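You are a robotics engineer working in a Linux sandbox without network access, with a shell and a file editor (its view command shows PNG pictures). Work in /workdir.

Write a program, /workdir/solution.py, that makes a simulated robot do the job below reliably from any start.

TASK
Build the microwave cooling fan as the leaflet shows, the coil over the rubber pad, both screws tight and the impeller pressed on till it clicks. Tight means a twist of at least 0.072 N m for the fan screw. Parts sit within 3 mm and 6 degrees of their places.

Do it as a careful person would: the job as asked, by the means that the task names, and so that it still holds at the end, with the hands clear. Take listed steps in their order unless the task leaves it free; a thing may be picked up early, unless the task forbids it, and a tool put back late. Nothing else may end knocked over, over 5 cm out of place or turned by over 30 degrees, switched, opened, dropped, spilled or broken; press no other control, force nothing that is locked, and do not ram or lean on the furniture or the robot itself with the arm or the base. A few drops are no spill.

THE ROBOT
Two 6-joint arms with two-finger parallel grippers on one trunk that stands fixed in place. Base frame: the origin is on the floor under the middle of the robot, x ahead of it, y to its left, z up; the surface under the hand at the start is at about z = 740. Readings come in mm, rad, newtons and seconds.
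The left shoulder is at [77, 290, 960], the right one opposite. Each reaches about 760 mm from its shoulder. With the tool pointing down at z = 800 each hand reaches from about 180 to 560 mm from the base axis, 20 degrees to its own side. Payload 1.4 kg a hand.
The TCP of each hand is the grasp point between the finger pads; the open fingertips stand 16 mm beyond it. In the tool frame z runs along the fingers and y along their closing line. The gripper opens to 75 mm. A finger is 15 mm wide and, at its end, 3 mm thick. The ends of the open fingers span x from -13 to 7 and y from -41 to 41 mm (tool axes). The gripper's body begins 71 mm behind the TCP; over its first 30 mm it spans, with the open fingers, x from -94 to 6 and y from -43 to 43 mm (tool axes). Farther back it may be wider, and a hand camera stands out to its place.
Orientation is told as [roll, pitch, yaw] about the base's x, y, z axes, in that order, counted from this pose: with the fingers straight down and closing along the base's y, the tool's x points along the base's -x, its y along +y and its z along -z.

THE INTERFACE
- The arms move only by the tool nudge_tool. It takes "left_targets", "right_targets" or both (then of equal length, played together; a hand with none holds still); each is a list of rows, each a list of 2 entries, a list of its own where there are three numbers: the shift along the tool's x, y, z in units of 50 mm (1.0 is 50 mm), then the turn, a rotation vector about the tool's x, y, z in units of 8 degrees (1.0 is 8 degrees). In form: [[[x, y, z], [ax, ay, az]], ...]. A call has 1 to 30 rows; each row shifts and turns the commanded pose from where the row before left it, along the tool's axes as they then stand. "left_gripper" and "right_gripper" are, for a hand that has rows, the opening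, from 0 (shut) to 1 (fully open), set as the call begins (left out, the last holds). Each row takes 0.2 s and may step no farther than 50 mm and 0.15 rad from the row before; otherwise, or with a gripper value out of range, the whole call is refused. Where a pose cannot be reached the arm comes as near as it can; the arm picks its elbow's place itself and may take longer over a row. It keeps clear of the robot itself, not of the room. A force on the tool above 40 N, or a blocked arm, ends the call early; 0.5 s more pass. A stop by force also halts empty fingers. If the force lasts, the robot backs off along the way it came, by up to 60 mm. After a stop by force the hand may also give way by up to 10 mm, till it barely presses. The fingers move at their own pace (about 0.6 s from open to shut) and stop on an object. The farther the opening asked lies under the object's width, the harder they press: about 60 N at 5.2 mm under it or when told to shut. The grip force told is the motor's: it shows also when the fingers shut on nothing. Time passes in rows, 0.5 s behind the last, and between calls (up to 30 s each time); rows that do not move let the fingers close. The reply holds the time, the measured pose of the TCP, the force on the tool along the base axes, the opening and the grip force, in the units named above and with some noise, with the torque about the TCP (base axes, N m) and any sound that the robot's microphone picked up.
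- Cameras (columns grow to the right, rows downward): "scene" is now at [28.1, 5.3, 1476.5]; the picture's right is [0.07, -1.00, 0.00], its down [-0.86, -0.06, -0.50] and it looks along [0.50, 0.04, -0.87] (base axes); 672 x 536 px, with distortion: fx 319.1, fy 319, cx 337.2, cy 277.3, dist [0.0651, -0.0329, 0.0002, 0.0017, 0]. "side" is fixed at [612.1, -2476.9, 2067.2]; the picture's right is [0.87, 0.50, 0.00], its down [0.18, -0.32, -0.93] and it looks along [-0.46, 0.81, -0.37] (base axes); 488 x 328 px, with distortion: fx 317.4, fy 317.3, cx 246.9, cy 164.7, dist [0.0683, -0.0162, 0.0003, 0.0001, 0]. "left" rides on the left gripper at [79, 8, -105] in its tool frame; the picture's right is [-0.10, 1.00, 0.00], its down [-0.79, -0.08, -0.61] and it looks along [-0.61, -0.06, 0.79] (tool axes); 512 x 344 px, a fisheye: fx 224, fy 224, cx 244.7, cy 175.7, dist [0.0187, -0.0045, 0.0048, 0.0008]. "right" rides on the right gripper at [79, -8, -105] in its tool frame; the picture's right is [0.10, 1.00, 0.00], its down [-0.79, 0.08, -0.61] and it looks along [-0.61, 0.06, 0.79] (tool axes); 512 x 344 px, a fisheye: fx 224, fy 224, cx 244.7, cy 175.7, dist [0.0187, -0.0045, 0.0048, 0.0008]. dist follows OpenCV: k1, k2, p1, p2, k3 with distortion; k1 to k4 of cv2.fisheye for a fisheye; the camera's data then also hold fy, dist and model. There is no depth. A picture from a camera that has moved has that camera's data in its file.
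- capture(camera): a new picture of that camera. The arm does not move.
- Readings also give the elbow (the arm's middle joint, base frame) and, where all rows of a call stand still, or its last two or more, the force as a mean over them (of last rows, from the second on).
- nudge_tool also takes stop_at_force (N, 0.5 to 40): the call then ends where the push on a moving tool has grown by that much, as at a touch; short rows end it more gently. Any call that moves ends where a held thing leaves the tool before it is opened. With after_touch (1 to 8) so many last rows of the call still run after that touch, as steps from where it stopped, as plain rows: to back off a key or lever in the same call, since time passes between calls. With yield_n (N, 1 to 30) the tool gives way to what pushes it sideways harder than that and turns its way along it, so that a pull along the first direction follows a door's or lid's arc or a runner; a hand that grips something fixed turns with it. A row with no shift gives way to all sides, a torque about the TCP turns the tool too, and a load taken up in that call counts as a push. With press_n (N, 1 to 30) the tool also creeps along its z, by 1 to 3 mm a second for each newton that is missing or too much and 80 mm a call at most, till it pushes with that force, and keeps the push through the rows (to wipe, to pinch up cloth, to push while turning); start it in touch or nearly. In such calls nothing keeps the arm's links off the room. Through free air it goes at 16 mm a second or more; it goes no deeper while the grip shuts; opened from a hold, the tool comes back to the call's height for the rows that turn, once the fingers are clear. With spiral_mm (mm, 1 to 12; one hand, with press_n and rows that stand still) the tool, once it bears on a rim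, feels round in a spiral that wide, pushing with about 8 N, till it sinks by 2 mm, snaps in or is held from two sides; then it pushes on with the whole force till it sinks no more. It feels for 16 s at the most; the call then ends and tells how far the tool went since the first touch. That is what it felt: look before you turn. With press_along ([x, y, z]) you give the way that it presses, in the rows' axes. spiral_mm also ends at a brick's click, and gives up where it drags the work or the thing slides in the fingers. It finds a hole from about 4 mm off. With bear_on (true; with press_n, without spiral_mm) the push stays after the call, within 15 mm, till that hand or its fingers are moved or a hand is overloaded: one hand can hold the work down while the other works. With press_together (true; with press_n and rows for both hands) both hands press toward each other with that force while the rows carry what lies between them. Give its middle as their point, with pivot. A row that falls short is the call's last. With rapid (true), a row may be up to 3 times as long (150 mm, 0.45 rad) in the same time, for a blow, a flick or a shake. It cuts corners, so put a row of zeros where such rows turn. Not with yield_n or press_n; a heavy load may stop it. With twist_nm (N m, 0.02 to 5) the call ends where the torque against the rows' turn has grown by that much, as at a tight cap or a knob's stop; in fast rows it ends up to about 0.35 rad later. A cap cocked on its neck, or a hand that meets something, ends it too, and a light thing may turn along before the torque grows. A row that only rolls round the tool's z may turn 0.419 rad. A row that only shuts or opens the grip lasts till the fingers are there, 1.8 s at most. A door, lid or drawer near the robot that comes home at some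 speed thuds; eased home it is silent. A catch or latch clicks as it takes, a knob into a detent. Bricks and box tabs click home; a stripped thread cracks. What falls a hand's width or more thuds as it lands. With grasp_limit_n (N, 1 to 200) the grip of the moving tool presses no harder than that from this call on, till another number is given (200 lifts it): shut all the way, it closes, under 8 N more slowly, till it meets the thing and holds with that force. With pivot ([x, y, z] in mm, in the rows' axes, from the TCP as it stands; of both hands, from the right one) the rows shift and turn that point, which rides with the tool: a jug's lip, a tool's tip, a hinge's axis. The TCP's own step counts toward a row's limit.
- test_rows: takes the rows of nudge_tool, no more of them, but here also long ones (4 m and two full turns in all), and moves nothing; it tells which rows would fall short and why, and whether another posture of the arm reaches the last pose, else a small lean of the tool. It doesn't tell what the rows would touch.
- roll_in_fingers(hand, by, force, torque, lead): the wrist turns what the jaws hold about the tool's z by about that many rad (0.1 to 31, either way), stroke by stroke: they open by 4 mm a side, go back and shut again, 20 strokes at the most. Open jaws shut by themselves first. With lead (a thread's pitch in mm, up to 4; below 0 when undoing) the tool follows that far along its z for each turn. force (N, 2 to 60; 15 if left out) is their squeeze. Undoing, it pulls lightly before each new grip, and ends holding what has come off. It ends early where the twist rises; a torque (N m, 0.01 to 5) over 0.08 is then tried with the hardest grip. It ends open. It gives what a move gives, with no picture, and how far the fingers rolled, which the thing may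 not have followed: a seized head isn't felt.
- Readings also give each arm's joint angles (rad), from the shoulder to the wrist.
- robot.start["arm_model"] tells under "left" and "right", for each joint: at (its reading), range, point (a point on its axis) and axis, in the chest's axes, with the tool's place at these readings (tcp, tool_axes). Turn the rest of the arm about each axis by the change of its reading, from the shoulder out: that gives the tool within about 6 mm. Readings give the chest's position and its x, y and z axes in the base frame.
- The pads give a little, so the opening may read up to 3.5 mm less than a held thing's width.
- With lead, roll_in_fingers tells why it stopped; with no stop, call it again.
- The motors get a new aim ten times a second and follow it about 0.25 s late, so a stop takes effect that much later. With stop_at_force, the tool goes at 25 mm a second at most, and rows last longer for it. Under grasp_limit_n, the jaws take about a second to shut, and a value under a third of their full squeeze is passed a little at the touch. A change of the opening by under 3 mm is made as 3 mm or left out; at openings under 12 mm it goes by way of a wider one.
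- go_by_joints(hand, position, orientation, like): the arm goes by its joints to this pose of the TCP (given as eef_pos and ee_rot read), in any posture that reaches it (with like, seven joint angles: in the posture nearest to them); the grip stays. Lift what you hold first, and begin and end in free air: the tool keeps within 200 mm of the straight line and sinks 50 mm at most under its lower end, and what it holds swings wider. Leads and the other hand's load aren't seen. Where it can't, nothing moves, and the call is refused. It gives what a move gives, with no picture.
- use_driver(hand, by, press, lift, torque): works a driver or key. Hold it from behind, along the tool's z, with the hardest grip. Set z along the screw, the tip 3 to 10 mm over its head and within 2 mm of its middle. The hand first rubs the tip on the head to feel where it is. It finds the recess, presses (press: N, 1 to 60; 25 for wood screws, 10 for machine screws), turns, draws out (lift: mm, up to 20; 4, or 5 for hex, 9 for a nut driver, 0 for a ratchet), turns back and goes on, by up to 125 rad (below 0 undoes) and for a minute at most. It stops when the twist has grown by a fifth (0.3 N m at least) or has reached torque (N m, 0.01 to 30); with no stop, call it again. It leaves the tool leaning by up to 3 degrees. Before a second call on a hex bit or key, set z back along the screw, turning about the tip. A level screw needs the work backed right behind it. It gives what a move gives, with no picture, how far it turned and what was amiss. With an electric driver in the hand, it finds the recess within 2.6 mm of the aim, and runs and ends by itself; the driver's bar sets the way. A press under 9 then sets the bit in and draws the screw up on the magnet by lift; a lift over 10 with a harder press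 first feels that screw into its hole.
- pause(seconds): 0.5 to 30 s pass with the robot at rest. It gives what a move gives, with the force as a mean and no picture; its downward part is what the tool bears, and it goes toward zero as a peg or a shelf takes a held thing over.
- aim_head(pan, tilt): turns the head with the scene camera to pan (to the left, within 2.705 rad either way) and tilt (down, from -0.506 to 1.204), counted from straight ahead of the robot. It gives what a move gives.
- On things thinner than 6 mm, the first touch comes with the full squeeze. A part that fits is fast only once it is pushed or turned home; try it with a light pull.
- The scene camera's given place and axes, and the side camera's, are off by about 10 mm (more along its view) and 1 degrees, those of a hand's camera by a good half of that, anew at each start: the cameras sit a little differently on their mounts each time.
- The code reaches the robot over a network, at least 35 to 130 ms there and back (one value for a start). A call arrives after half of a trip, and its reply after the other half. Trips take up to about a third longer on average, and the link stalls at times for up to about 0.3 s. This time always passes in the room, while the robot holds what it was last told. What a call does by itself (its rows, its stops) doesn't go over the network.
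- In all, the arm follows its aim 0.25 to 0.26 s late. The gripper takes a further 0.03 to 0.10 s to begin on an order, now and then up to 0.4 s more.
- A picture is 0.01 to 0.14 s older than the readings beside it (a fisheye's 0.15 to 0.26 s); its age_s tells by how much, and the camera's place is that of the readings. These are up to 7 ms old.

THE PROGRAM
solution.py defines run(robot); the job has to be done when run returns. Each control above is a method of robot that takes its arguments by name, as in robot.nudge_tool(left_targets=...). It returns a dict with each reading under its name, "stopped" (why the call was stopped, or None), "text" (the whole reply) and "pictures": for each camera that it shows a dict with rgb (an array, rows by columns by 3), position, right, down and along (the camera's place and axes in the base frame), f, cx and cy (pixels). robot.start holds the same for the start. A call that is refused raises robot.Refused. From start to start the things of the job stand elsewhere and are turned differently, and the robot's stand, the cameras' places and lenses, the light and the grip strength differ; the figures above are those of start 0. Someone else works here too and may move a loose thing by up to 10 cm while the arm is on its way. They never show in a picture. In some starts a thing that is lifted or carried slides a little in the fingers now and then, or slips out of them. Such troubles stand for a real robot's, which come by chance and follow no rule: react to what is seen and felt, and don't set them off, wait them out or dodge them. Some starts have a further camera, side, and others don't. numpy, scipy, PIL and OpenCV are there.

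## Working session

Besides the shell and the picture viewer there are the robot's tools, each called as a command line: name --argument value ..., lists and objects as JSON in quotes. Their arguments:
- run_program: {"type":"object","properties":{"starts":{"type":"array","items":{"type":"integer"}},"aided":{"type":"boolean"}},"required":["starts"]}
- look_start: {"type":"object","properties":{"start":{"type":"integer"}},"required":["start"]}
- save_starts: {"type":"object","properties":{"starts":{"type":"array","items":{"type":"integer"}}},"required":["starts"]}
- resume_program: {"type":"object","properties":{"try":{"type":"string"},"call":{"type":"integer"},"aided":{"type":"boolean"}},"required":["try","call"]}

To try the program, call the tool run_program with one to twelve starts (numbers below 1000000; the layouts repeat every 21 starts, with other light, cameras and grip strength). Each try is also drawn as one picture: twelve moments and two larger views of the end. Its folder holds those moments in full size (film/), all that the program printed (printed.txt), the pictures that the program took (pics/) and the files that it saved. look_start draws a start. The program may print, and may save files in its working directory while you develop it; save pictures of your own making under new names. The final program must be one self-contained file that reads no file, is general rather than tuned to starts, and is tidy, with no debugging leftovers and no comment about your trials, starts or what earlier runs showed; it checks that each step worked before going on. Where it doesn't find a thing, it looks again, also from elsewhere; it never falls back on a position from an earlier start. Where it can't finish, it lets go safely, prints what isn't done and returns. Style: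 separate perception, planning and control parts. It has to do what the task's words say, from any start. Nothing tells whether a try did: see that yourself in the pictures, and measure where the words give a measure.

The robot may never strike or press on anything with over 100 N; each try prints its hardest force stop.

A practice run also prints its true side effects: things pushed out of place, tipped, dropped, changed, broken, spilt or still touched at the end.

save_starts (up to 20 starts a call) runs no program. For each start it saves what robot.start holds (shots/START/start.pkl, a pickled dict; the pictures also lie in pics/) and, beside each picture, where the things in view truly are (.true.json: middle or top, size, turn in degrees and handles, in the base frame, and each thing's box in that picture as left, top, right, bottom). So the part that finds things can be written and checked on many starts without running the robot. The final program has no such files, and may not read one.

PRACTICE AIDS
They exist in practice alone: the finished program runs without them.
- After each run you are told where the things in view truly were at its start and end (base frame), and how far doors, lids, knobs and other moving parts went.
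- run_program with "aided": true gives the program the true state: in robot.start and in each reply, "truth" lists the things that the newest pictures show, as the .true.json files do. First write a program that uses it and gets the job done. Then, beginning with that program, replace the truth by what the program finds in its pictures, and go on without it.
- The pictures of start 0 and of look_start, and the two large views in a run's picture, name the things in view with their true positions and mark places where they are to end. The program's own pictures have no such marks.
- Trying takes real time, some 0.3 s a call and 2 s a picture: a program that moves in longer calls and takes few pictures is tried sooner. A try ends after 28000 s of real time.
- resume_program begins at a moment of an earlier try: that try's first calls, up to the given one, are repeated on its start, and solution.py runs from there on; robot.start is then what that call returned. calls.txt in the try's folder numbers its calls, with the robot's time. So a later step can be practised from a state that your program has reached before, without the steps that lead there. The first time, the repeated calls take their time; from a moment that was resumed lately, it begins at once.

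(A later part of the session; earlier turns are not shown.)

```bash
cd /workdir; cat src/90_job.py src/70_scout.py dev/r5.py
```

```text
# ======================================================================
# The job
# ======================================================================

ATTEMPTS = 6


def survey(crew):
    crew.wake()
    crew.glance()
    crew.tour()


def gather(crew):
    for _ in range(6):
        transfer = plan_gathering(crew.arms, crew.bench)
        if transfer is None:
            return
        say(now(), 'PLAN drag', transfer.grasp.thing.part.name, transfer.grasp.arm.side, 'cost %.1f'%transfer.cost, transfer.grasp.thing.middle, 'tilt %.2f'%(np.pi-lean(transfer.grasp.tool))) #DBG
        if hover(crew, transfer.grasp):
            drag(transfer.grasp, transfer.goal)


def fetch(crew, slot):
    """Gets a part for this slot into a hand. Returns the arm and the pose in which the part is to end."""
    bench = crew.bench
    for _ in range(8):
        if not any(thing.part is slot.part for thing in bench.loose):
            crew.seek(slot.part)
        transfer = plan_fetch(crew.arms, bench, slot)
        if transfer is None:
            raise Failed(f"no {slot.part.name} lies within reach")
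        grasp = transfer.grasp
        say(now(), 'PLAN', slot.part.name, grasp.arm.side, 'relay '+grasp.thing.part.name if transfer.relay else '', 'cost %.1f'%transfer.cost, grasp.thing.middle, 'tilt %.2f %.2f'%(np.pi-lean(grasp.tool), np.pi-lean(transfer.goal@inverse(grasp.in_hand))), 'J6 %.1f'%grasp.arm.calibration.joints(transfer.goal@inverse(grasp.in_hand))[0][5], 'grip', grasp.grip and grasp.grip.width) #DBG
        if not hover(crew, grasp):
            continue
        if grasp.grip is None:
            drag(grasp, transfer.goal)
            continue
        pick(bench, grasp)
        if not transfer.relay:
            return grasp.arm, transfer.goal
        set_down(crew, grasp.arm, transfer.goal)
    raise Failed(f"the {slot.part.name} could not be taken up")


def fill(crew, slot):
    if len(crew.bench.built) == LEAFLET.index(slot):
        arm, goal = fetch(crew, slot)
        Fitting(crew, arm, slot, goal).run()


def tighten(crew, slot):
    Screwing(crew, crew.bench.built[LEAFLET.index(slot)]).run()


def list_steps():
    """The leaflet's steps with their wording. The screws are tightened once both stand in their holes."""
    steps = [(f"fit the {slot.part.name}", fill, slot) for slot in LEAFLET]
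    screws = [slot for slot in LEAFLET if slot.part is SCREW]
    after = LEAFLET.index(screws[-1]) + 1
    return steps[:after] + [("tighten a screw", tighten, slot) for slot in screws] + steps[after:]


def get_clear(crew):
    """Lifts the working hand, with its load, off whatever it is at."""
    arm = crew.working
    arm.ease()
    if arm.load is None:
        arm.release(arm.opening + RELEASE_ROOM)
    points = Hand.finger_points(round(arm.opening)) if arm.load is None else arm.load.points
    points = apply(arm.tool, points)
    below = max(crew.bench.relief().widened(12.0)[BENCH.cells(points)].max(), TABLE_Z)
    arm.rise(np.clip(below + 20 - points[:, 2].min(), 15, 130), speed=60)


def recover(crew, trouble):
    """After a mishap: gets the hand clear and empty, and finds again what is no longer where it was."""
    arm, bench, lost = crew.working, crew.bench, None
    if arm:
        if arm.load and (isinstance(trouble, Slipped) or arm.opening < arm.load.least_opening):
            lost = arm.load.at(arm.tool)
            arm.release(lost.part.grips[0].width + RELEASE_ROOM)
        arm.mishaps.append(arm.joints)
        get_clear(crew)
    if isinstance(trouble, Gone) and trouble.thing is bench.base:
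        crew.seek_base()
    elif isinstance(trouble, Gone):
        lost = trouble.thing
        bench.remove(lost)
    for arm in crew.arms:
        if arm.load:
            set_down(crew, arm, plan_parking(arm, bench))
    if lost:
        crew.seek(lost.part, lost.middle)


def persist(crew, step, *arguments):
    """Does a step, starting it anew after each mishap."""
    trouble = None
    for _ in range(ATTEMPTS):
        try:
            if trouble:
                recover(crew, trouble)
            return step(crew, *arguments)
        except Failed as failure:
            print(f"Trouble: {failure}.")
            say(now(), 'TROUBLE', failure); report(crew.arms[0].robot) #DBG
            trouble = failure
    raise trouble


def stand_down(crew):
    """Puts down whatever is still held, and brings the hands to the robot's sides."""
    try:
        if crew.working:
            get_clear(crew)
        for arm in crew.arms:
            if arm.load:
                set_down(crew, arm, plan_parking(arm, crew.bench))
        crew.withdraw()
    except Failed as failure:
        print(f"The hands could not be withdrawn: {failure}.")


def run(robot):
    crew, steps = Crew(robot), list_steps()
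    try:
        survey(crew)
        persist(crew, gather)
        while steps:
            persist(crew, *steps[0][1:])
            steps.pop(0)
        print("The fan is built.")
    except Failed as failure:
        print(f"Given up, as {failure}. Not done: {'; '.join(wording for wording, *_ in steps)}.")
    stand_down(crew)


# ======================================================================
# Control: moving about and looking round
# ======================================================================

class Crew:
    """The two arms at the bench. One works while the other waits at its side."""

    # Poses of the left hand (x, y, yaw, pitch), high and near the robot; the right hand's are mirrored.
    WAITING = (255, 470, 0.5, 0.0)
    FIRST_VIEWS = ((300, 400, 0, -0.55), (320, 270, -0.5, -0.35), (290, 240, 0, 0.1), (330, 110, 0, -0.55),
                   (300, 40, -0.9, 0), (275, 300, 0, -0.1), WAITING)
    HEIGHT = 950.0

    def __init__(self, robot):
        self.arms = [Arm(robot, side) for side in SIDES]
        self.bench = Bench()
        self.pictures = []
        self.working = None

    def posture(self, arm, x, y, yaw, pitch):
        side = np.sign(arm.kinematics.root[1])
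        return arm.calibration.joints(tool_pose((x, side * y, self.HEIGHT), side * yaw, pitch))[0]

    def travel(self, arm, joints, opening=None):
        """Brings an arm to a posture, over all that stands on the bench."""
        if self.working not in (None, arm):
            self.withdraw()
        self.working = arm
        arm.resynchronise()
        widest = max(opening or 0, arm.opening)
        arm.follow(plan_transit(arm.calibration, self.bench.relief(), arm.joints, joints, widest, arm.load), opening=opening)

    def approach(self, arm, tool, opening=None):
        joints, margin = arm.calibration.joints(tool)
        if margin < 0.01:
            raise Failed(f"the {arm.side} arm does not reach there")
        self.travel(arm, joints, opening)

    def withdraw(self):
        if self.working:
            self.travel(self.working, self.posture(self.working, *self.WAITING))
            self.working = None

    def view(self, arm, target, distance, earlier=()):
        """A picture of a place, in a list; the list is empty if this arm cannot look there."""
        postures = np.array([picture.joints for picture in earlier if picture.arm is arm])
        joints = plan_view(arm, target, self.bench.relief(), distance, postures)
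        if joints is None:
            return []
        self.travel(arm, joints, None if arm.load else Hand.FULL_OPENING)
        return [arm.photograph()]

    def views(self, target, distances):
        """Pictures of a place from several sides, by the working arm unless it is loaded or does not reach."""
        pictures = []
        for arm in sorted(self.arms, key=lambda arm: (arm.load is not None, arm is not self.working)):
            for distance in distances[len(pictures):]:
                pictures += self.view(arm, target, distance, pictures)
        return pictures

    def wake(self):
        """Brings both arms to their sides, and finds how their cameras sit."""
        for arm in self.arms:
            arm.resynchronise()
            arm.follow(joint_line(arm.joints, self.posture(arm, *self.WAITING)), opening=Hand.FULL_OPENING)
            wide = arm.photograph()
            arm.grip(35)
            arm.calibration.find_mount([wide, arm.photograph()])

    def glance(self):
        """Finds the base and the leaflet from near the robot, before any hand goes out over the bench."""
        for arm in self.arms:
            pictures = []
            for view in self.FIRST_VIEWS:
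                arm.follow(joint_line(arm.joints, self.posture(arm, *view)), opening=Hand.FULL_OPENING)
                pictures.append(arm.photograph())
            arm.calibration.find_tint(pictures)
            self.pictures += pictures
        calibrate(self.bench.find_base(self.pictures))
        self.bench.refine(self.pictures, 16)
        self.bench.clutter, self.bench.bare = map_clutter(self.pictures, self.bench.things)
        self.bench.clutter[self.bench.clutter > TABLE_Z + 25] += 55

    def tour(self):
        """Looks at the base from many postures, which calibrates the arms, and over the whole bench."""
        for arm in self.arms:
            pictures = []
            for distance in (290, 330, 270, 310):
                pictures += self.view(arm, self.bench.base.middle, distance, pictures)
            self.pictures += pictures
            for _ in range(3):
                self.pictures += self.view(arm, least_seen(arm, self.bench, self.pictures), 290)
        self.bench.refine(self.pictures, 8)
        self.bench.survey(self.pictures)
        self.bench.refine(self.pictures, 2)
        self.bench.clutter, self.bench.bare = map_clutter(self.pictures, self.bench.things)

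    def seek(self, part, near=None):
        """Looks for a missing part: round a place, then in the first pictures, then afresh all over the bench."""
        bench, wanted = self.bench, self.bench.missing(part)
        if near is not None:
            bench.find(part, self.views(np.r_[near[:2], TABLE_Z], (280, 250)), Chart.around(near, 140))
        if bench.missing(part) == wanted:
            bench.find(part, self.pictures, ignored=bench.vacated)
        if bench.missing(part) == wanted:
            pictures = []
            for arm in sorted(self.arms, key=lambda arm: arm is not self.working):
                for _ in range(5):
                    pictures += self.view(arm, least_seen(arm, bench, pictures), 270)
            bench.find(part, pictures)

    def seek_base(self):
        """Makes sure of the base's place, and looks for it anew if it has been moved."""
        pictures = self.views(self.bench.base.middle, (300, 330, 280))
        if all(self.bench.sight_base(picture) is None for picture in pictures):
            self.bench.find_base(pictures)

    def confirm_last_built(self, pictures):
        """Makes sure that the part last put in is there, looking from other sides where it does not show."""
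        bench = self.bench
        shown = [bench.shows_last_built(picture) for picture in pictures]
        if not any(shown):
            shown += [bench.shows_last_built(picture) for picture in self.views(bench.assembly[-1].middle, (230, 260))]
        if not any(shown) and shown.count(False) > 1:
            raise Failed(f"the {bench.built.pop().part.name} is not in its place")
import resource as _resource, traceback as _tb
_run, _persist, _survey = run, persist, survey
def survey(crew):
    CREW.append(crew); _survey(crew); checkpoint(ROBOT[0],'0',crew); say('missing',[p.name for p in Bench.SEARCH_ORDER if crew.bench.missing(p)])
def persist(crew, step, *a):
    _persist(crew, step, *a); report(ROBOT[0]); checkpoint(ROBOT[0],str(LEAFLET.index(a[0])+1)+'t'*(step is tighten) if a else 'g',crew)
CREW=[]
def run(robot):
    robot=Recorder(robot); ROBOT.append(robot)
    try: _run(robot)
    except Exception: say('CRASH',_tb.format_exc()); print('CRASH')
    finally:
        say('END rss %d MB'%(_resource.getrusage(0).ru_maxrss/1024)); report(robot); robot.save()
        if CREW: checkpoint(robot,'end',CREW[0])
```

```bash
cd /workdir; cat src/45_bench.py src/24_parts.py
```

```text
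# ======================================================================
# Perception: what stands where
# ======================================================================

class Bench:
    """What is known of the bench: the base with what is built on it, the loose parts and all else."""

    SEARCH_ORDER = (STATOR, IMPELLER, BLUE_BRIDGE, ROTOR, FLAT_BRIDGE, COLLAR, SPACER, GROMMET, SCREW)
    LANDMARKS = (BLUE_BRIDGE, FLAT_BRIDGE, COLLAR, SPACER, GROMMET)
    LEAST_SCORE = 0.1

    def __init__(self):
        self.base = None
        self.built = []
        self.loose = []
        self.vacated = []
        self.clutter = np.zeros(BENCH.size, np.float32)
        self.bare = np.zeros(BENCH.size, bool)

    @property
    def assembly(self):
        return [self.base] + [Thing(thing.part, self.base.frame @ thing.frame) for thing in self.built]

    @property
    def things(self):
        return self.assembly + self.loose

    @property
    def top(self):
        """How high the assembly stands over the table."""
        return max(apply(thing.frame, thing.part.shape.points)[:, 2].max() for thing in self.assembly) - TABLE_Z

    def relief(self, without=None, lenient=False):
        """What the hands must clear. Lenient: whatever unknown lies close round the thing left out is taken as low."""
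        clutter = self.clutter.copy()
        if lenient:
            clutter[(norm(BENCH.centres() - without.middle[:2]) < without.radius + 25) & (clutter < TABLE_Z + 33)] = 0
        return Relief([thing for thing in self.things if thing is not without], clutter, without)

    def foreseen(self, part):
        """The bench as it will be when the last part of this kind is due."""
        due = max(index for index, slot in enumerate(LEAFLET) if slot.part is part)
        later = copy.copy(self)
        later.built = [Thing(slot.part, slot.frame) for slot in LEAFLET[:due]]
        later.loose = [thing for thing in self.loose if any(slot.part is thing.part for slot in LEAFLET[due:])]
        return later

    def entry(self, slot):
        """Where a part's origin meets its guide as that truly stands, in the base's frame."""
        point = apply(slot.frame, (slot.entry - slot.seat) * UP)
        for thing, its_slot in zip(self.built, LEAFLET):
            if thing.part is slot.guide:
                return apply(thing.frame @ inverse(its_slot.frame), point)
        return point

    def missing(self, part):
        """How many parts of this kind are neither built in nor known on the bench."""
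        return sum(slot.part is part for slot in LEAFLET) - sum(thing.part is part for thing in self.things)

    def sight(self, picture, thing, held=None):
        """A thing in a picture, with the hand and whatever else may hide it."""
        camera = picture.camera
        screens = [(Hand.shape(round(picture.opening)), picture.tool)]
        way = thing.middle - camera[:3, 3]
        for other in self.things + [held] * (held is not None):
            offset = other.middle - camera[:3, 3]
            aside = norm(offset - way * np.clip(offset @ way / (way @ way), 0, 1))
            if aside < thing.radius + other.radius and (other.part is not thing.part or norm(offset - way) > 8):
                screens.append((other.part.shape, other.frame))
        return Sight(picture, thing.part.shape, camera, screens)

    def best_sights(self, pictures, thing, count):
        """The sights that show most of a thing, and from nearest."""
        distances = [norm(picture.camera[:3, 3] - thing.middle) for picture in pictures]
        sights = [(self.sight(picture, thing), d) for picture, d in zip(pictures, distances) if d < 560]
        shown = np.array([len(sight.edges(thing.frame)[0]) for sight, _ in sights])
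        merits = shown / np.array([d for _, d in sights]) ** 2
        return [sights[i][0] for i in np.argsort(-merits)[:count] if shown[i] > max(0.5 * shown.max(), 12)]

    def find_base(self, pictures):
        """Finds the base wherever it stands. Returns its sightings, by which the arms may be calibrated."""
        half_turn = np.arange(0, np.pi, 0.1)
        rough = search(BASE, BASE.rest, pictures, [p.clear for p in pictures], BENCH, 1, half_turn[::3])[0][1]
        former, near, fits = self.base, Chart.around(rough[:3, 3], 145), []
        self.base = Thing(BASE, rough)
        for sight in self.best_sights(pictures, self.base, 9):
            frame = search(BASE, BASE.rest, [sight.picture], [sight.picture.clear], near, 1, half_turn)[0][1]
            way = unit(frame[:3, 3] - sight.camera[:3, 3])
            steps = np.vstack([lattice(2.5, 8, 8, 0) + depth * way for depth in (-20, 0, 20)])
            fit = max((locate([sight], frame @ turn(2, flip), steps, spread(10, 0.06), turn(2, [-0.05, 0, 0.05]),
                              (6, 5, 4, 3, 2, 2, 1.5, 1.5)) for flip in (0, np.pi)), key=lambda fit: fit.quality)
            if fit.quality > 0.6:
                fits.append((sight, fit))
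        if not fits:
            self.base = former
            raise Failed("the fan's base is not to be seen")
        best = max(fits, key=lambda pair: pair[1].quality * np.sqrt(pair[1].count))[1].frame
        self.base.frame = planar(*best[:2, 3], heading(best))
        return [Sighting(sight.picture, self.base, inverse(sight.camera) @ fit.frame, fit.covariance)
                for sight, fit in fits if abs(wrap(heading(fit.frame) - heading(best))) < 0.5]

    def refine(self, pictures, reach):
        """Calibrates the arms by the base and by the small flat parts, each sought this far from its place."""
        sightings = []
        for sight in self.best_sights(pictures, self.base, 20):
            fit = locate([sight], self.base.frame, lattice(2, reach, reach, 0), spread(8, 0.04), reaches=(5, 4, 3, 2, 1.5, 1.5))
            if fit.quality > 0.58:
                sightings.append(Sighting(sight.picture, self.base, inverse(sight.camera) @ fit.frame, 1.5 * fit.covariance))
        for thing in [thing for thing in self.loose if thing.part in self.LANDMARKS]:
            for sight in self.best_sights(pictures, thing, 7):
                fit = locate([sight], thing.frame, lattice(1.5, 5, 5, 0), spread((4, 4, 0.1), (1e-3, 1e-3, 0.05)))
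                way = inverse(fit.frame) @ sight.camera[:, 3]
                covariance = spread(0.003 * norm(way), 1.0)
                covariance[:3, :3] += 0.01 * np.outer(way[:3], way[:3])
                if fit.quality > 0.5:
                    sightings.append(Sighting(sight.picture, thing, inverse(sight.camera) @ fit.frame, covariance))
        if sightings:
            calibrate(sightings)

    def find(self, part, pictures, chart=BENCH, rests=None, ignored=()):
        """Adds those of the missing parts of a kind that the pictures show."""
        masks = [picture.beside([*self.things, *ignored]) for picture in pictures]
        rated = []
        for rest in rests or [part.rest]:
            for score, frame in search(part, rest, pictures, masks, chart, self.missing(part) + 5):
                thing = Thing(part, frame)
                sights = self.best_sights(pictures, thing, 4) if score > self.LEAST_SCORE else []
                if sights:
                    quality = self.settle(thing, sights)
                    rated.append((0.5 * score + quality, thing))
                    DBG.append((part.name,score,quality,thing)) #DBG
        for merit, thing in sorted(rated, key=lambda pair: -pair[0]):
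            if merit > 0.58 and self.missing(part) and all(norm(thing.middle - other.middle) > 9 for other in self.things):
                self.loose.append(thing)

    @staticmethod
    def settle(thing, sights):
        """Fits a thing that lies on the table to its sights. Returns how well they show it, each by itself."""
        if thing.part is SCREW:
            shines = sorted(locate_screw([sight], thing, 5)[1] for sight in sights)
            thing.frame = locate_screw(sights, thing, 6)[0]
            return 0.38 + 0.02 * min(shines[-2:][0] + 5, 0)
        tilt, swing = 0.12 if thing.part is STATOR else 1e-3, 4 / thing.radius * (thing.part.period > 0)
        turns = thing.swung(np.unique(np.array([-0.7, 0, 0.7]) * swing))
        doubt = spread((3, 3, 0.5 + 30 * tilt), (tilt, tilt, swing + 1e-3), thing.upright)
        steps = lattice(2, 8, 8, 4) + 2 * UP if thing.part is STATOR else lattice(1.5, 5, 5, 0)
        thing.frame = locate(sights, thing.frame, steps, doubt, turns, (4, 3, 3, 2, 2, 1.5)).frame
        return np.mean([fit_pose([sight], thing.frame, spread(1.5, 1e-3), (3, 2, 1.5)).quality for sight in sights])

    def survey(self, pictures):
        """Finds the missing parts, and maps what else stands about."""
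        for part in self.SEARCH_ORDER:
            if self.missing(part):
                self.find(part, pictures)
        self.clutter, self.bare = map_clutter(pictures, self.things)

    def remove(self, thing):
        """Notes that a loose thing is no longer where it was."""
        self.loose.remove(thing)
        self.vacated.append(Thing(thing.part, thing.frame))
        self.bare |= norm(BENCH.centres() - thing.middle[:2]) < thing.radius + 6

    def resight(self, thing, picture, reach):
        """A loose thing's pose by a close picture, sought this far from where it was; or None if it is not there."""
        sight, large = self.sight(picture, thing), thing.radius > 20
        if thing.part is SCREW:
            frame, shine = locate_screw([sight], thing, reach, HEADINGS if reach > 5 else np.arange(-2, 3) * 0.15)
            seen('resight screw', sight, Fit(frame,0,shine/60,0), thing.frame) #DBG
            return frame if shine > 9 else None
        tilt = 0.05 if thing.part is STATOR else 0.012 if large else 1e-3
        swing = 0.1 * (thing.part.period > 0)
        doubt = spread((4, 4, 3 if large else 0.5), (tilt, tilt, swing + 1e-3), thing.upright)
        turns = thing.swung(np.unique(swing * lattice(0.5, reach / 8 + 0.5)))
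        fit = locate([sight], thing.frame, lattice(1 + (reach > 12), reach, reach, 0), doubt, turns)
        seen('resight '+thing.part.name, sight, fit, thing.frame, 'colour %.2f'%colour_shown(sight, Thing(thing.part, fit.frame))) #DBG
        alike = thing.part is FLAT_BRIDGE or colour_shown(sight, Thing(thing.part, fit.frame)) > 0.2
        return fit.frame if fit.quality > 0.45 and alike else None

    def follow(self, thing, picture, reaches=(4,)):
        """Betters a loose thing's pose, seeking it ever farther. Returns whether it is there."""
        for reach in reaches:
            frame = self.resight(thing, picture, reach)
            if frame is not None:
                thing.frame = frame
                return True
        return False

    def sight_base(self, picture, held=None):
        """The base's pose as this picture shows it, with the arm's error at that posture; or None."""
        sight = self.sight(picture, self.base, held)
        fit = locate([sight], self.base.frame, lattice(1.5, 6, 6, 0), spread(4, 0.02), reaches=(5, 4, 3, 2, 2, 1.5, 1.5))
        seen('base', sight, fit, self.base.frame) #DBG
        if fit.quality < 0.55 or fit.count < 40:
            return None
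        self.base.frame = planar(*fit.frame[:2, 3], heading(fit.frame))
        return fit.frame

    def sight_built(self, picture, base, thing, held=None):
        """Follows a built part within its play. Returns how much of the part's colour shows."""
        frame = base @ thing.frame
        sight = self.sight(picture, Thing(thing.part, frame), held)
        play = spread(0.1, (0.012, 0.012, 1e-3)) if thing.part is ROTOR else spread((0.3, 0.3, 0.3), (1e-3, 1e-3, 0.02))
        leans = [from_twist(np.r_[0, 0, 0, step, 0]) for step in lattice(0.015, 0.031, 0.031)] if thing.part is ROTOR else [np.eye(4)]
        fit = locate([sight], frame, np.zeros((1, 3)), play, leans)
        colour = colour_shown(sight, Thing(thing.part, fit.frame))
        seen('built '+thing.part.name, sight, fit, frame, 'colour %.2f'%colour) #DBG
        if fit.quality > 0.5:
            thing.frame = inverse(base) @ fit.frame
        return colour

    def shows_last_built(self, picture):
        """Whether a picture shows the colour of the part last put in; None if it does not show the base."""
        base = self.sight_base(picture)
        return None if base is None else bool(self.sight_built(picture, base, self.built[-1]) > 0.05)

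    def sight_screw(self, picture, base, screw):
        """Follows a screw down its hole."""
        frame = base @ screw.frame
        sight = self.sight(picture, Thing(SCREW, frame))
        heights = np.arange(BRIDGE_TOP - 14.5, BRIDGE_TOP - 4, 0.5) - screw.frame[2, 3]
        fit = locate([sight], frame, heights[:, None] * base[:3, 2], spread((0.3, 0.3, 1.0), 1e-3))
        seen('screw', sight, fit, frame, (inverse(base)@fit.frame)[:3,3]) #DBG
        if fit.quality > 0.4:
            screw.frame = moved(screw.frame, ((inverse(base) @ fit.frame) - screw.frame)[2, 3] * UP)
        return fit.quality


def colour_shown(sight, thing):
    """How much of a thing's visible skin has one of its colours."""
    picture, shape = sight.picture, thing.part.shape
    points = shape.skin[::1 + len(shape.skin) // 1500]
    points = points[~shape.hides(apply(inverse(thing.frame), sight.camera[:3, 3]), points, -1.1)]
    pixels = picture.project(apply(inverse(sight.camera) @ thing.frame, points))
    columns, rows = np.rint(pixels[picture.inside(pixels)]).astype(int).T
    shares = np.maximum.reduce([picture.share(patch.colour) for patch in thing.part.patches])[rows, columns]
    clear = picture.clear[rows, columns]
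    return (shares * clear / 255).sum() / (clear.sum() + 5)


@dataclass(eq=False)
class Load:
    """A part in a hand, with its pose in the tool's frame."""

    part: Part
    grip: Grip
    in_hand: np.ndarray

    def __post_init__(self):
        """The pads centre the part and square it up."""
        axes, closing = self.in_hand[:3, :3], np.array([0.0, 1.0, 0.0])
        across = unit(closing - axes[1, 2] * axes[:, 2]) if self.grip.axis is None else axes[:, self.grip.axis]
        point = apply(self.in_hand, self.grip.point)
        squaring = rotation(np.cross(across * np.sign(across[1]), closing))
        self.in_hand = pose(squaring, point * (1, 0, 1)) @ shift(*-point) @ self.in_hand

    @property
    def least_opening(self):
        """An opening under which the pads cannot be holding the part."""
        return max(1.8, 0.7 * self.grip.width - 4)

    def at(self, tool):
        return Thing(self.part, tool @ self.in_hand)

    @property
    def points(self):
        skin = self.part.shape.skin
        return apply(self.in_hand, skin[::1 + len(skin) // 400])

    def resight(self, picture):
        """Follows the part where it has slid or swung between the pads."""
        sight = Sight(picture, self.part.shape, picture.arm.calibration.mount, [(Hand.shape(round(picture.opening, 1)), np.eye(4))])
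        down = unit(-picture.tool[2, :3] * (1, 0, 1))
        axes = self.in_hand[:3, :3].T @ np.c_[np.cross((0, 1, 0), down), (0, 1, 0), down]
        swing = 0.008 if self.part.grips[0].axis is None and self.part.shape.ball[1] < 11 and lean(self.part.rest) < 1 else 0.04
        doubt = spread((0.4, 0.2, 1.2), (0.008, swing, 0.008), pose(axes, self.grip.point))
        swings = pose(axes, self.grip.point) @ turn(1, np.arange(-2, 3) * 1.7 * swing) @ inverse(pose(axes, self.grip.point))
        fit = fit_pose([sight], self.in_hand, doubt, (3, 2, 2, 1.5, 1.5))
        slid = locate([sight], self.in_hand, np.arange(-2, 9)[:, None] * down, doubt, swings)
        best = slid if slid.quality > fit.quality + (0.2 if self.part is SCREW else 0.05) else fit
        seen('held '+self.part.name, sight, best, self.in_hand, 'slid' if best is slid else '', best.frame[:3,3]) #DBG
        self.in_hand = best.frame

    def settle_screw(self, picture):
        """Finds how a screw has swung and skewed as the pads took its head. The bare table must lie behind it."""
        tool, head = picture.tool, shift(*self.grip.point)
        across = unit(np.cross((0, 1, 0), self.in_hand[:3, 2]))
        axes = head @ pose(self.in_hand[:3, :3].T @ np.c_[across, np.cross(self.in_hand[:3, 2], across), self.in_hand[:3, 2]])
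        leans, slides = lattice(0.05, 0.31, 0.41), lattice(0.4, 1.3, 0.5, 2.1)
        frames = [tool @ self.in_hand @ axes @ from_twist(np.r_[0, 0, 0, lean, 0]) @ inverse(axes) for lean in leans]
        penalties = (norm(leans / (0.15, 0.1)) ** 2)[:, None] + norm(slides / (0.8, 0.4, 1.2)) ** 2
        sight = Sight(picture, SCREW.shape, picture.camera)
        frame, shine = locate_steel([sight], frames, slides @ (tool @ self.in_hand @ axes)[:3, :3].T, 0.3 * penalties)
        seen('settled screw', sight, Fit(frame,0,shine/60,0), tool @ self.in_hand, 'lean', rotation_vector((inverse(tool@self.in_hand@axes)@frame@axes)[:3,:3])) #DBG
        self.in_hand = inverse(tool) @ frame

POST_X = 22.5
MOTOR_Y = -2.7
POST_TOP = 72.0
PLATE_TOP = 12.0
SHANK = 13.0
SCREW_HEAD = 4.6


def base_shape():
    shape = Shape(spacing=4.0).block(list(itertools.product((-69.2, 69.2), (-56.8, 56.8), (0, PLATE_TOP))))
    shape.rectangle((-69.2, 69.2), (-56.8, 56.8), PLATE_TOP, rounding=3)
    shape.rectangle((-35.3, 35.3), (-50.9, -38.6), PLATE_TOP)
    shape.box((-11.7, 11.7), (24.7, 40.0), (PLATE_TOP, 33.3))
    for x in (-POST_X, POST_X):
        shape.cylinder(x, MOTOR_Y, (PLATE_TOP, POST_TOP), 3.95, hole=1.9)
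    return shape


def ring_shape(radius, hole):
    return Shape(1.5).cylinder(0, 0, (0.5, 9.75), radius, hole)


def bridge_shape(hole):
    shape = Shape().block(list(itertools.product((-29.5, 29.5), (-9, 9), (0, 8))))
    for z in (0, 8):
        shape.rectangle((-30.5, 30.5), (-9, 9), z, rounding=5.2)
        for quarter, (x, y) in enumerate(((1, 1), (-1, 1), (-1, -1), (1, -1))):
            shape.circle(25.3 * x, 3.8 * y, z, 5.2, arc=(quarter * np.pi / 2, (quarter + 1) * np.pi / 2))
    return shape.circle(-POST_X, 0, 8, hole).circle(POST_X, 0, 8, hole)


def rotor_shape():
    shape = Shape().circle(0, 0, 81.5, 2.2)
    for zs, radius in (((0, 13), 3), ((13, 21), 6.3), ((21, 41), 13.4), ((41, 48.5), 6.25), ((48.5, 80.6), 3.05)):
        shape.cylinder(0, 0, zs, radius)
    return shape


def stator_shape():
    shape = Shape(2.5).box((-29.5, 29.5), (-20.5, 18.3), (0, 20), rounding=1).circle(0, 0, 20, 14.6)
    for side in (-1, 1):
        shape.circle(side * POST_X, 0, 20, 4.4)
        shape.box(sorted((side * 19.2, side * 29.5)), (18.3, 42.3), (2, 18))
        shape.box(sorted((side * 16.8, side * 19.2)), (19.3, 48.8), (-4.8, 24.8))
        shape.line((side * 6.3, 25, 24.3), (side * 6.3, 42, 24.3))
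    return shape.block(list(itertools.product((-16.8, 16.8), (21.3, 46.8), (-3, 24))))


def screw_shape():
    return Shape(1.2).cylinder(0, 0, (0, SHANK), 2.2).cylinder(0, 0, (SHANK, SHANK + SCREW_HEAD), 4.3)


def impeller_shape():
    shape = Shape(3.0).cylinder(0, 0, (0, 26), 11.3)
    radii, angles, heights = np.array([(11.3, -0.61, 3.3), (29.4, -0.51, 3.3), (48.1, -0.40, 3.3), (52.2, -0.16, 6.6),
                                       (52.2, 0.21, 11.8), (48.4, 0.45, 15.1), (29.4, 0.40, 15.1), (11.3, 0.35, 15.1)]).T
    for blade in np.arange(5) * 0.4 * np.pi:
        outline = np.c_[radii * np.cos(angles + blade), radii * np.sin(angles + blade), heights]
        shape.line(*outline).block(np.vstack([outline - 1.5 * UP, outline - 2.0 * UP]))
    return shape


@dataclass(frozen=True)
class Grip:
    """Where the pads meet a part. The closing line is its x or y axis (0, 1), or any way across a round part.

    To merely bring the part nearer, the line may be askew by the swivel: the part turns as the fingers shut.
    """

    point: tuple
    width: float
    axis: int = None
    cost: float = 0.0
    swivel: float = 0.0


@dataclass(frozen=True)
class Colour:
    """Ranges of brightness, redness and blueness, counted from the bare table's."""

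    brightness: tuple = (-9, 9)
    redness: tuple = (-9, 9)
    blueness: tuple = (-9, 9)


BARE = Colour((-0.45, 0.3), (-0.05, 0.06), (-0.07, 0.055))
STEEL = Colour((-0.5, 9), (-0.18, 0), (0.12, 0.32))
IRON = Colour((-1.4, 0), (-0.18, 0.02), (0.08, 0.35))
GREY = Colour((-1.6, 9), (-0.16, 0.04), (0.04, 0.3))
CREAM = Colour((0.1, 9), (-0.16, 0), (0.05, 0.19))
BLACK = Colour((-9, -0.95), (-0.2, 0.15), (-0.1, 0.4))
BLUE = Colour(blueness=(0.33, 9))
RED = Colour(redness=(0.33, 9), blueness=(-0.15, 9))
WOOD = Colour((-0.8, 0.4), (0.08, 0.3), (-0.45, -0.1))
YELLOW = Colour(blueness=(-9, -0.3))


@dataclass(frozen=True)
class Patch:
    """A part's colour as seen from above, at which height it shows, and over which range of the part's y."""

    colour: Colour
    height: float
    ys: tuple = (-99, 99)


@dataclass(eq=False)
class Part:
    """A kind of part. Its origin is the middle of its underside, where it meets its guide."""

    name: str
    shape: Shape
    patches: tuple
    grips: tuple = ()
    period: float = 0.0
    mass: float = 0.01
    soft: bool = False
    rest: np.ndarray = field(default_factory=lambda: np.eye(4))

    @property
    def keyed(self):
        """Whether it has to be turned the right way to fit."""
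        return self.period >= np.pi


BRIDGE_GRIPS = (Grip((0, 0, 4), 18, axis=1, swivel=0.6), Grip((0, 0, 4), 61, axis=0, cost=0.5))
RING_GRIPS = (Grip((0, 0, 5), 14),)

BASE = Part("base", base_shape(), (Patch(STEEL, PLATE_TOP),), period=2 * np.pi)
GROMMET = Part("grommet", ring_shape(8.9, 4.4), (Patch(BLACK, 6),), (Grip((0, 0, 5), 18),), soft=True)
SPACER = Part("spacer", ring_shape(6.8, 4.55), (Patch(YELLOW, 6),), RING_GRIPS)
COLLAR = Part("collar", ring_shape(6.9, 3.5), (Patch(RED, 6),), RING_GRIPS)
FLAT_BRIDGE = Part("flat bridge", bridge_shape(4.5).circle(0, 0, 8, 5.6).circle(0, 0, 8, 3.4), (Patch(STEEL, 7),),
                   BRIDGE_GRIPS, np.pi, 0.03)
BLUE_BRIDGE = Part("blue bridge", bridge_shape(2.9).cylinder(0, 0, (8, 12), 7.8, hole=3.2), (Patch(BLUE, 7),),
                   BRIDGE_GRIPS, np.pi, 0.03)
ROTOR = Part("rotor", rotor_shape(), (Patch(GREY, 28), Patch(GREY, 37)), (Grip((0, 0, 60), 6),), mass=0.08)
STATOR = Part("stator", stator_shape(), (Patch(IRON, 20, (-21, 18)), Patch(YELLOW, 27, (23, 45))),
              (Grip((0, 7, 11), 59, axis=0), Grip((0, 13.2, 11), 67.3, axis=1, cost=2.0)), 2 * np.pi, 0.3,
              rest=shift(0, 0, 2.8) @ turn(0, 0.135))
SCREW = Part("screw", screw_shape(), (Patch(GREY, 4),), (Grip((0, 0, 15.3), 8.6, swivel=1.5),),
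             rest=shift(0, 0, 3.6) @ turn(1, 1.38) @ shift(0, 0, -9))
IMPELLER = Part("impeller", impeller_shape(), (Patch(CREAM, 10),), (Grip((0, 0, 23), 22.6),), 0.4 * np.pi, 0.03)


@dataclass(frozen=True)
class Slot:
    """A part's place: what guides it in, its x on the base, its height where it meets the guide and when home."""

    part: Part
    guide: Part
    x: float
    entry: float
    seat: float

    @property
    def frame(self):
        return shift(self.x, MOTOR_Y, self.seat)


def on_both_posts(part, guide, entry, seat):
    return [Slot(part, guide, x, entry, seat) for x in (-POST_X, POST_X)]


SHAFT_TOP = 98.5
BRIDGE_TOP = 76.0
SCREW_HOME = 62.0
LEAFLET = [
    *on_both_posts(GROMMET, BASE, POST_TOP, 12),
    Slot(FLAT_BRIDGE, BASE, 0, POST_TOP, 22),
    *on_both_posts(SPACER, BASE, POST_TOP, 30),
    Slot(ROTOR, FLAT_BRIDGE, 0, 30, 17),
    Slot(STATOR, BASE, 0, POST_TOP, 39),
    *on_both_posts(SPACER, BASE, POST_TOP, 58),
    Slot(BLUE_BRIDGE, ROTOR, 0, SHAFT_TOP, 68),
    *on_both_posts(SCREW, BLUE_BRIDGE, BRIDGE_TOP, 66),
    Slot(COLLAR, ROTOR, 0, SHAFT_TOP, 80),
    Slot(IMPELLER, ROTOR, 0, SHAFT_TOP, 90),
]


@dataclass(eq=False)
class Thing:
    """One part, where it is thought to be."""

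    part: Part
    frame: np.ndarray

    @property
    def middle(self):
        return apply(self.frame, self.part.shape.ball[0])

    @property
    def radius(self):
        return self.part.shape.ball[1]

    @property
    def upright(self):
        """A frame in the thing, at its middle, with the axes of the room."""
        return pose(self.frame[:3, :3].T, self.part.shape.ball[0])

    def swung(self, angles):
        """Twists of the thing about the vertical through its middle."""
        return self.upright @ turn(2, angles) @ inverse(self.upright)
```

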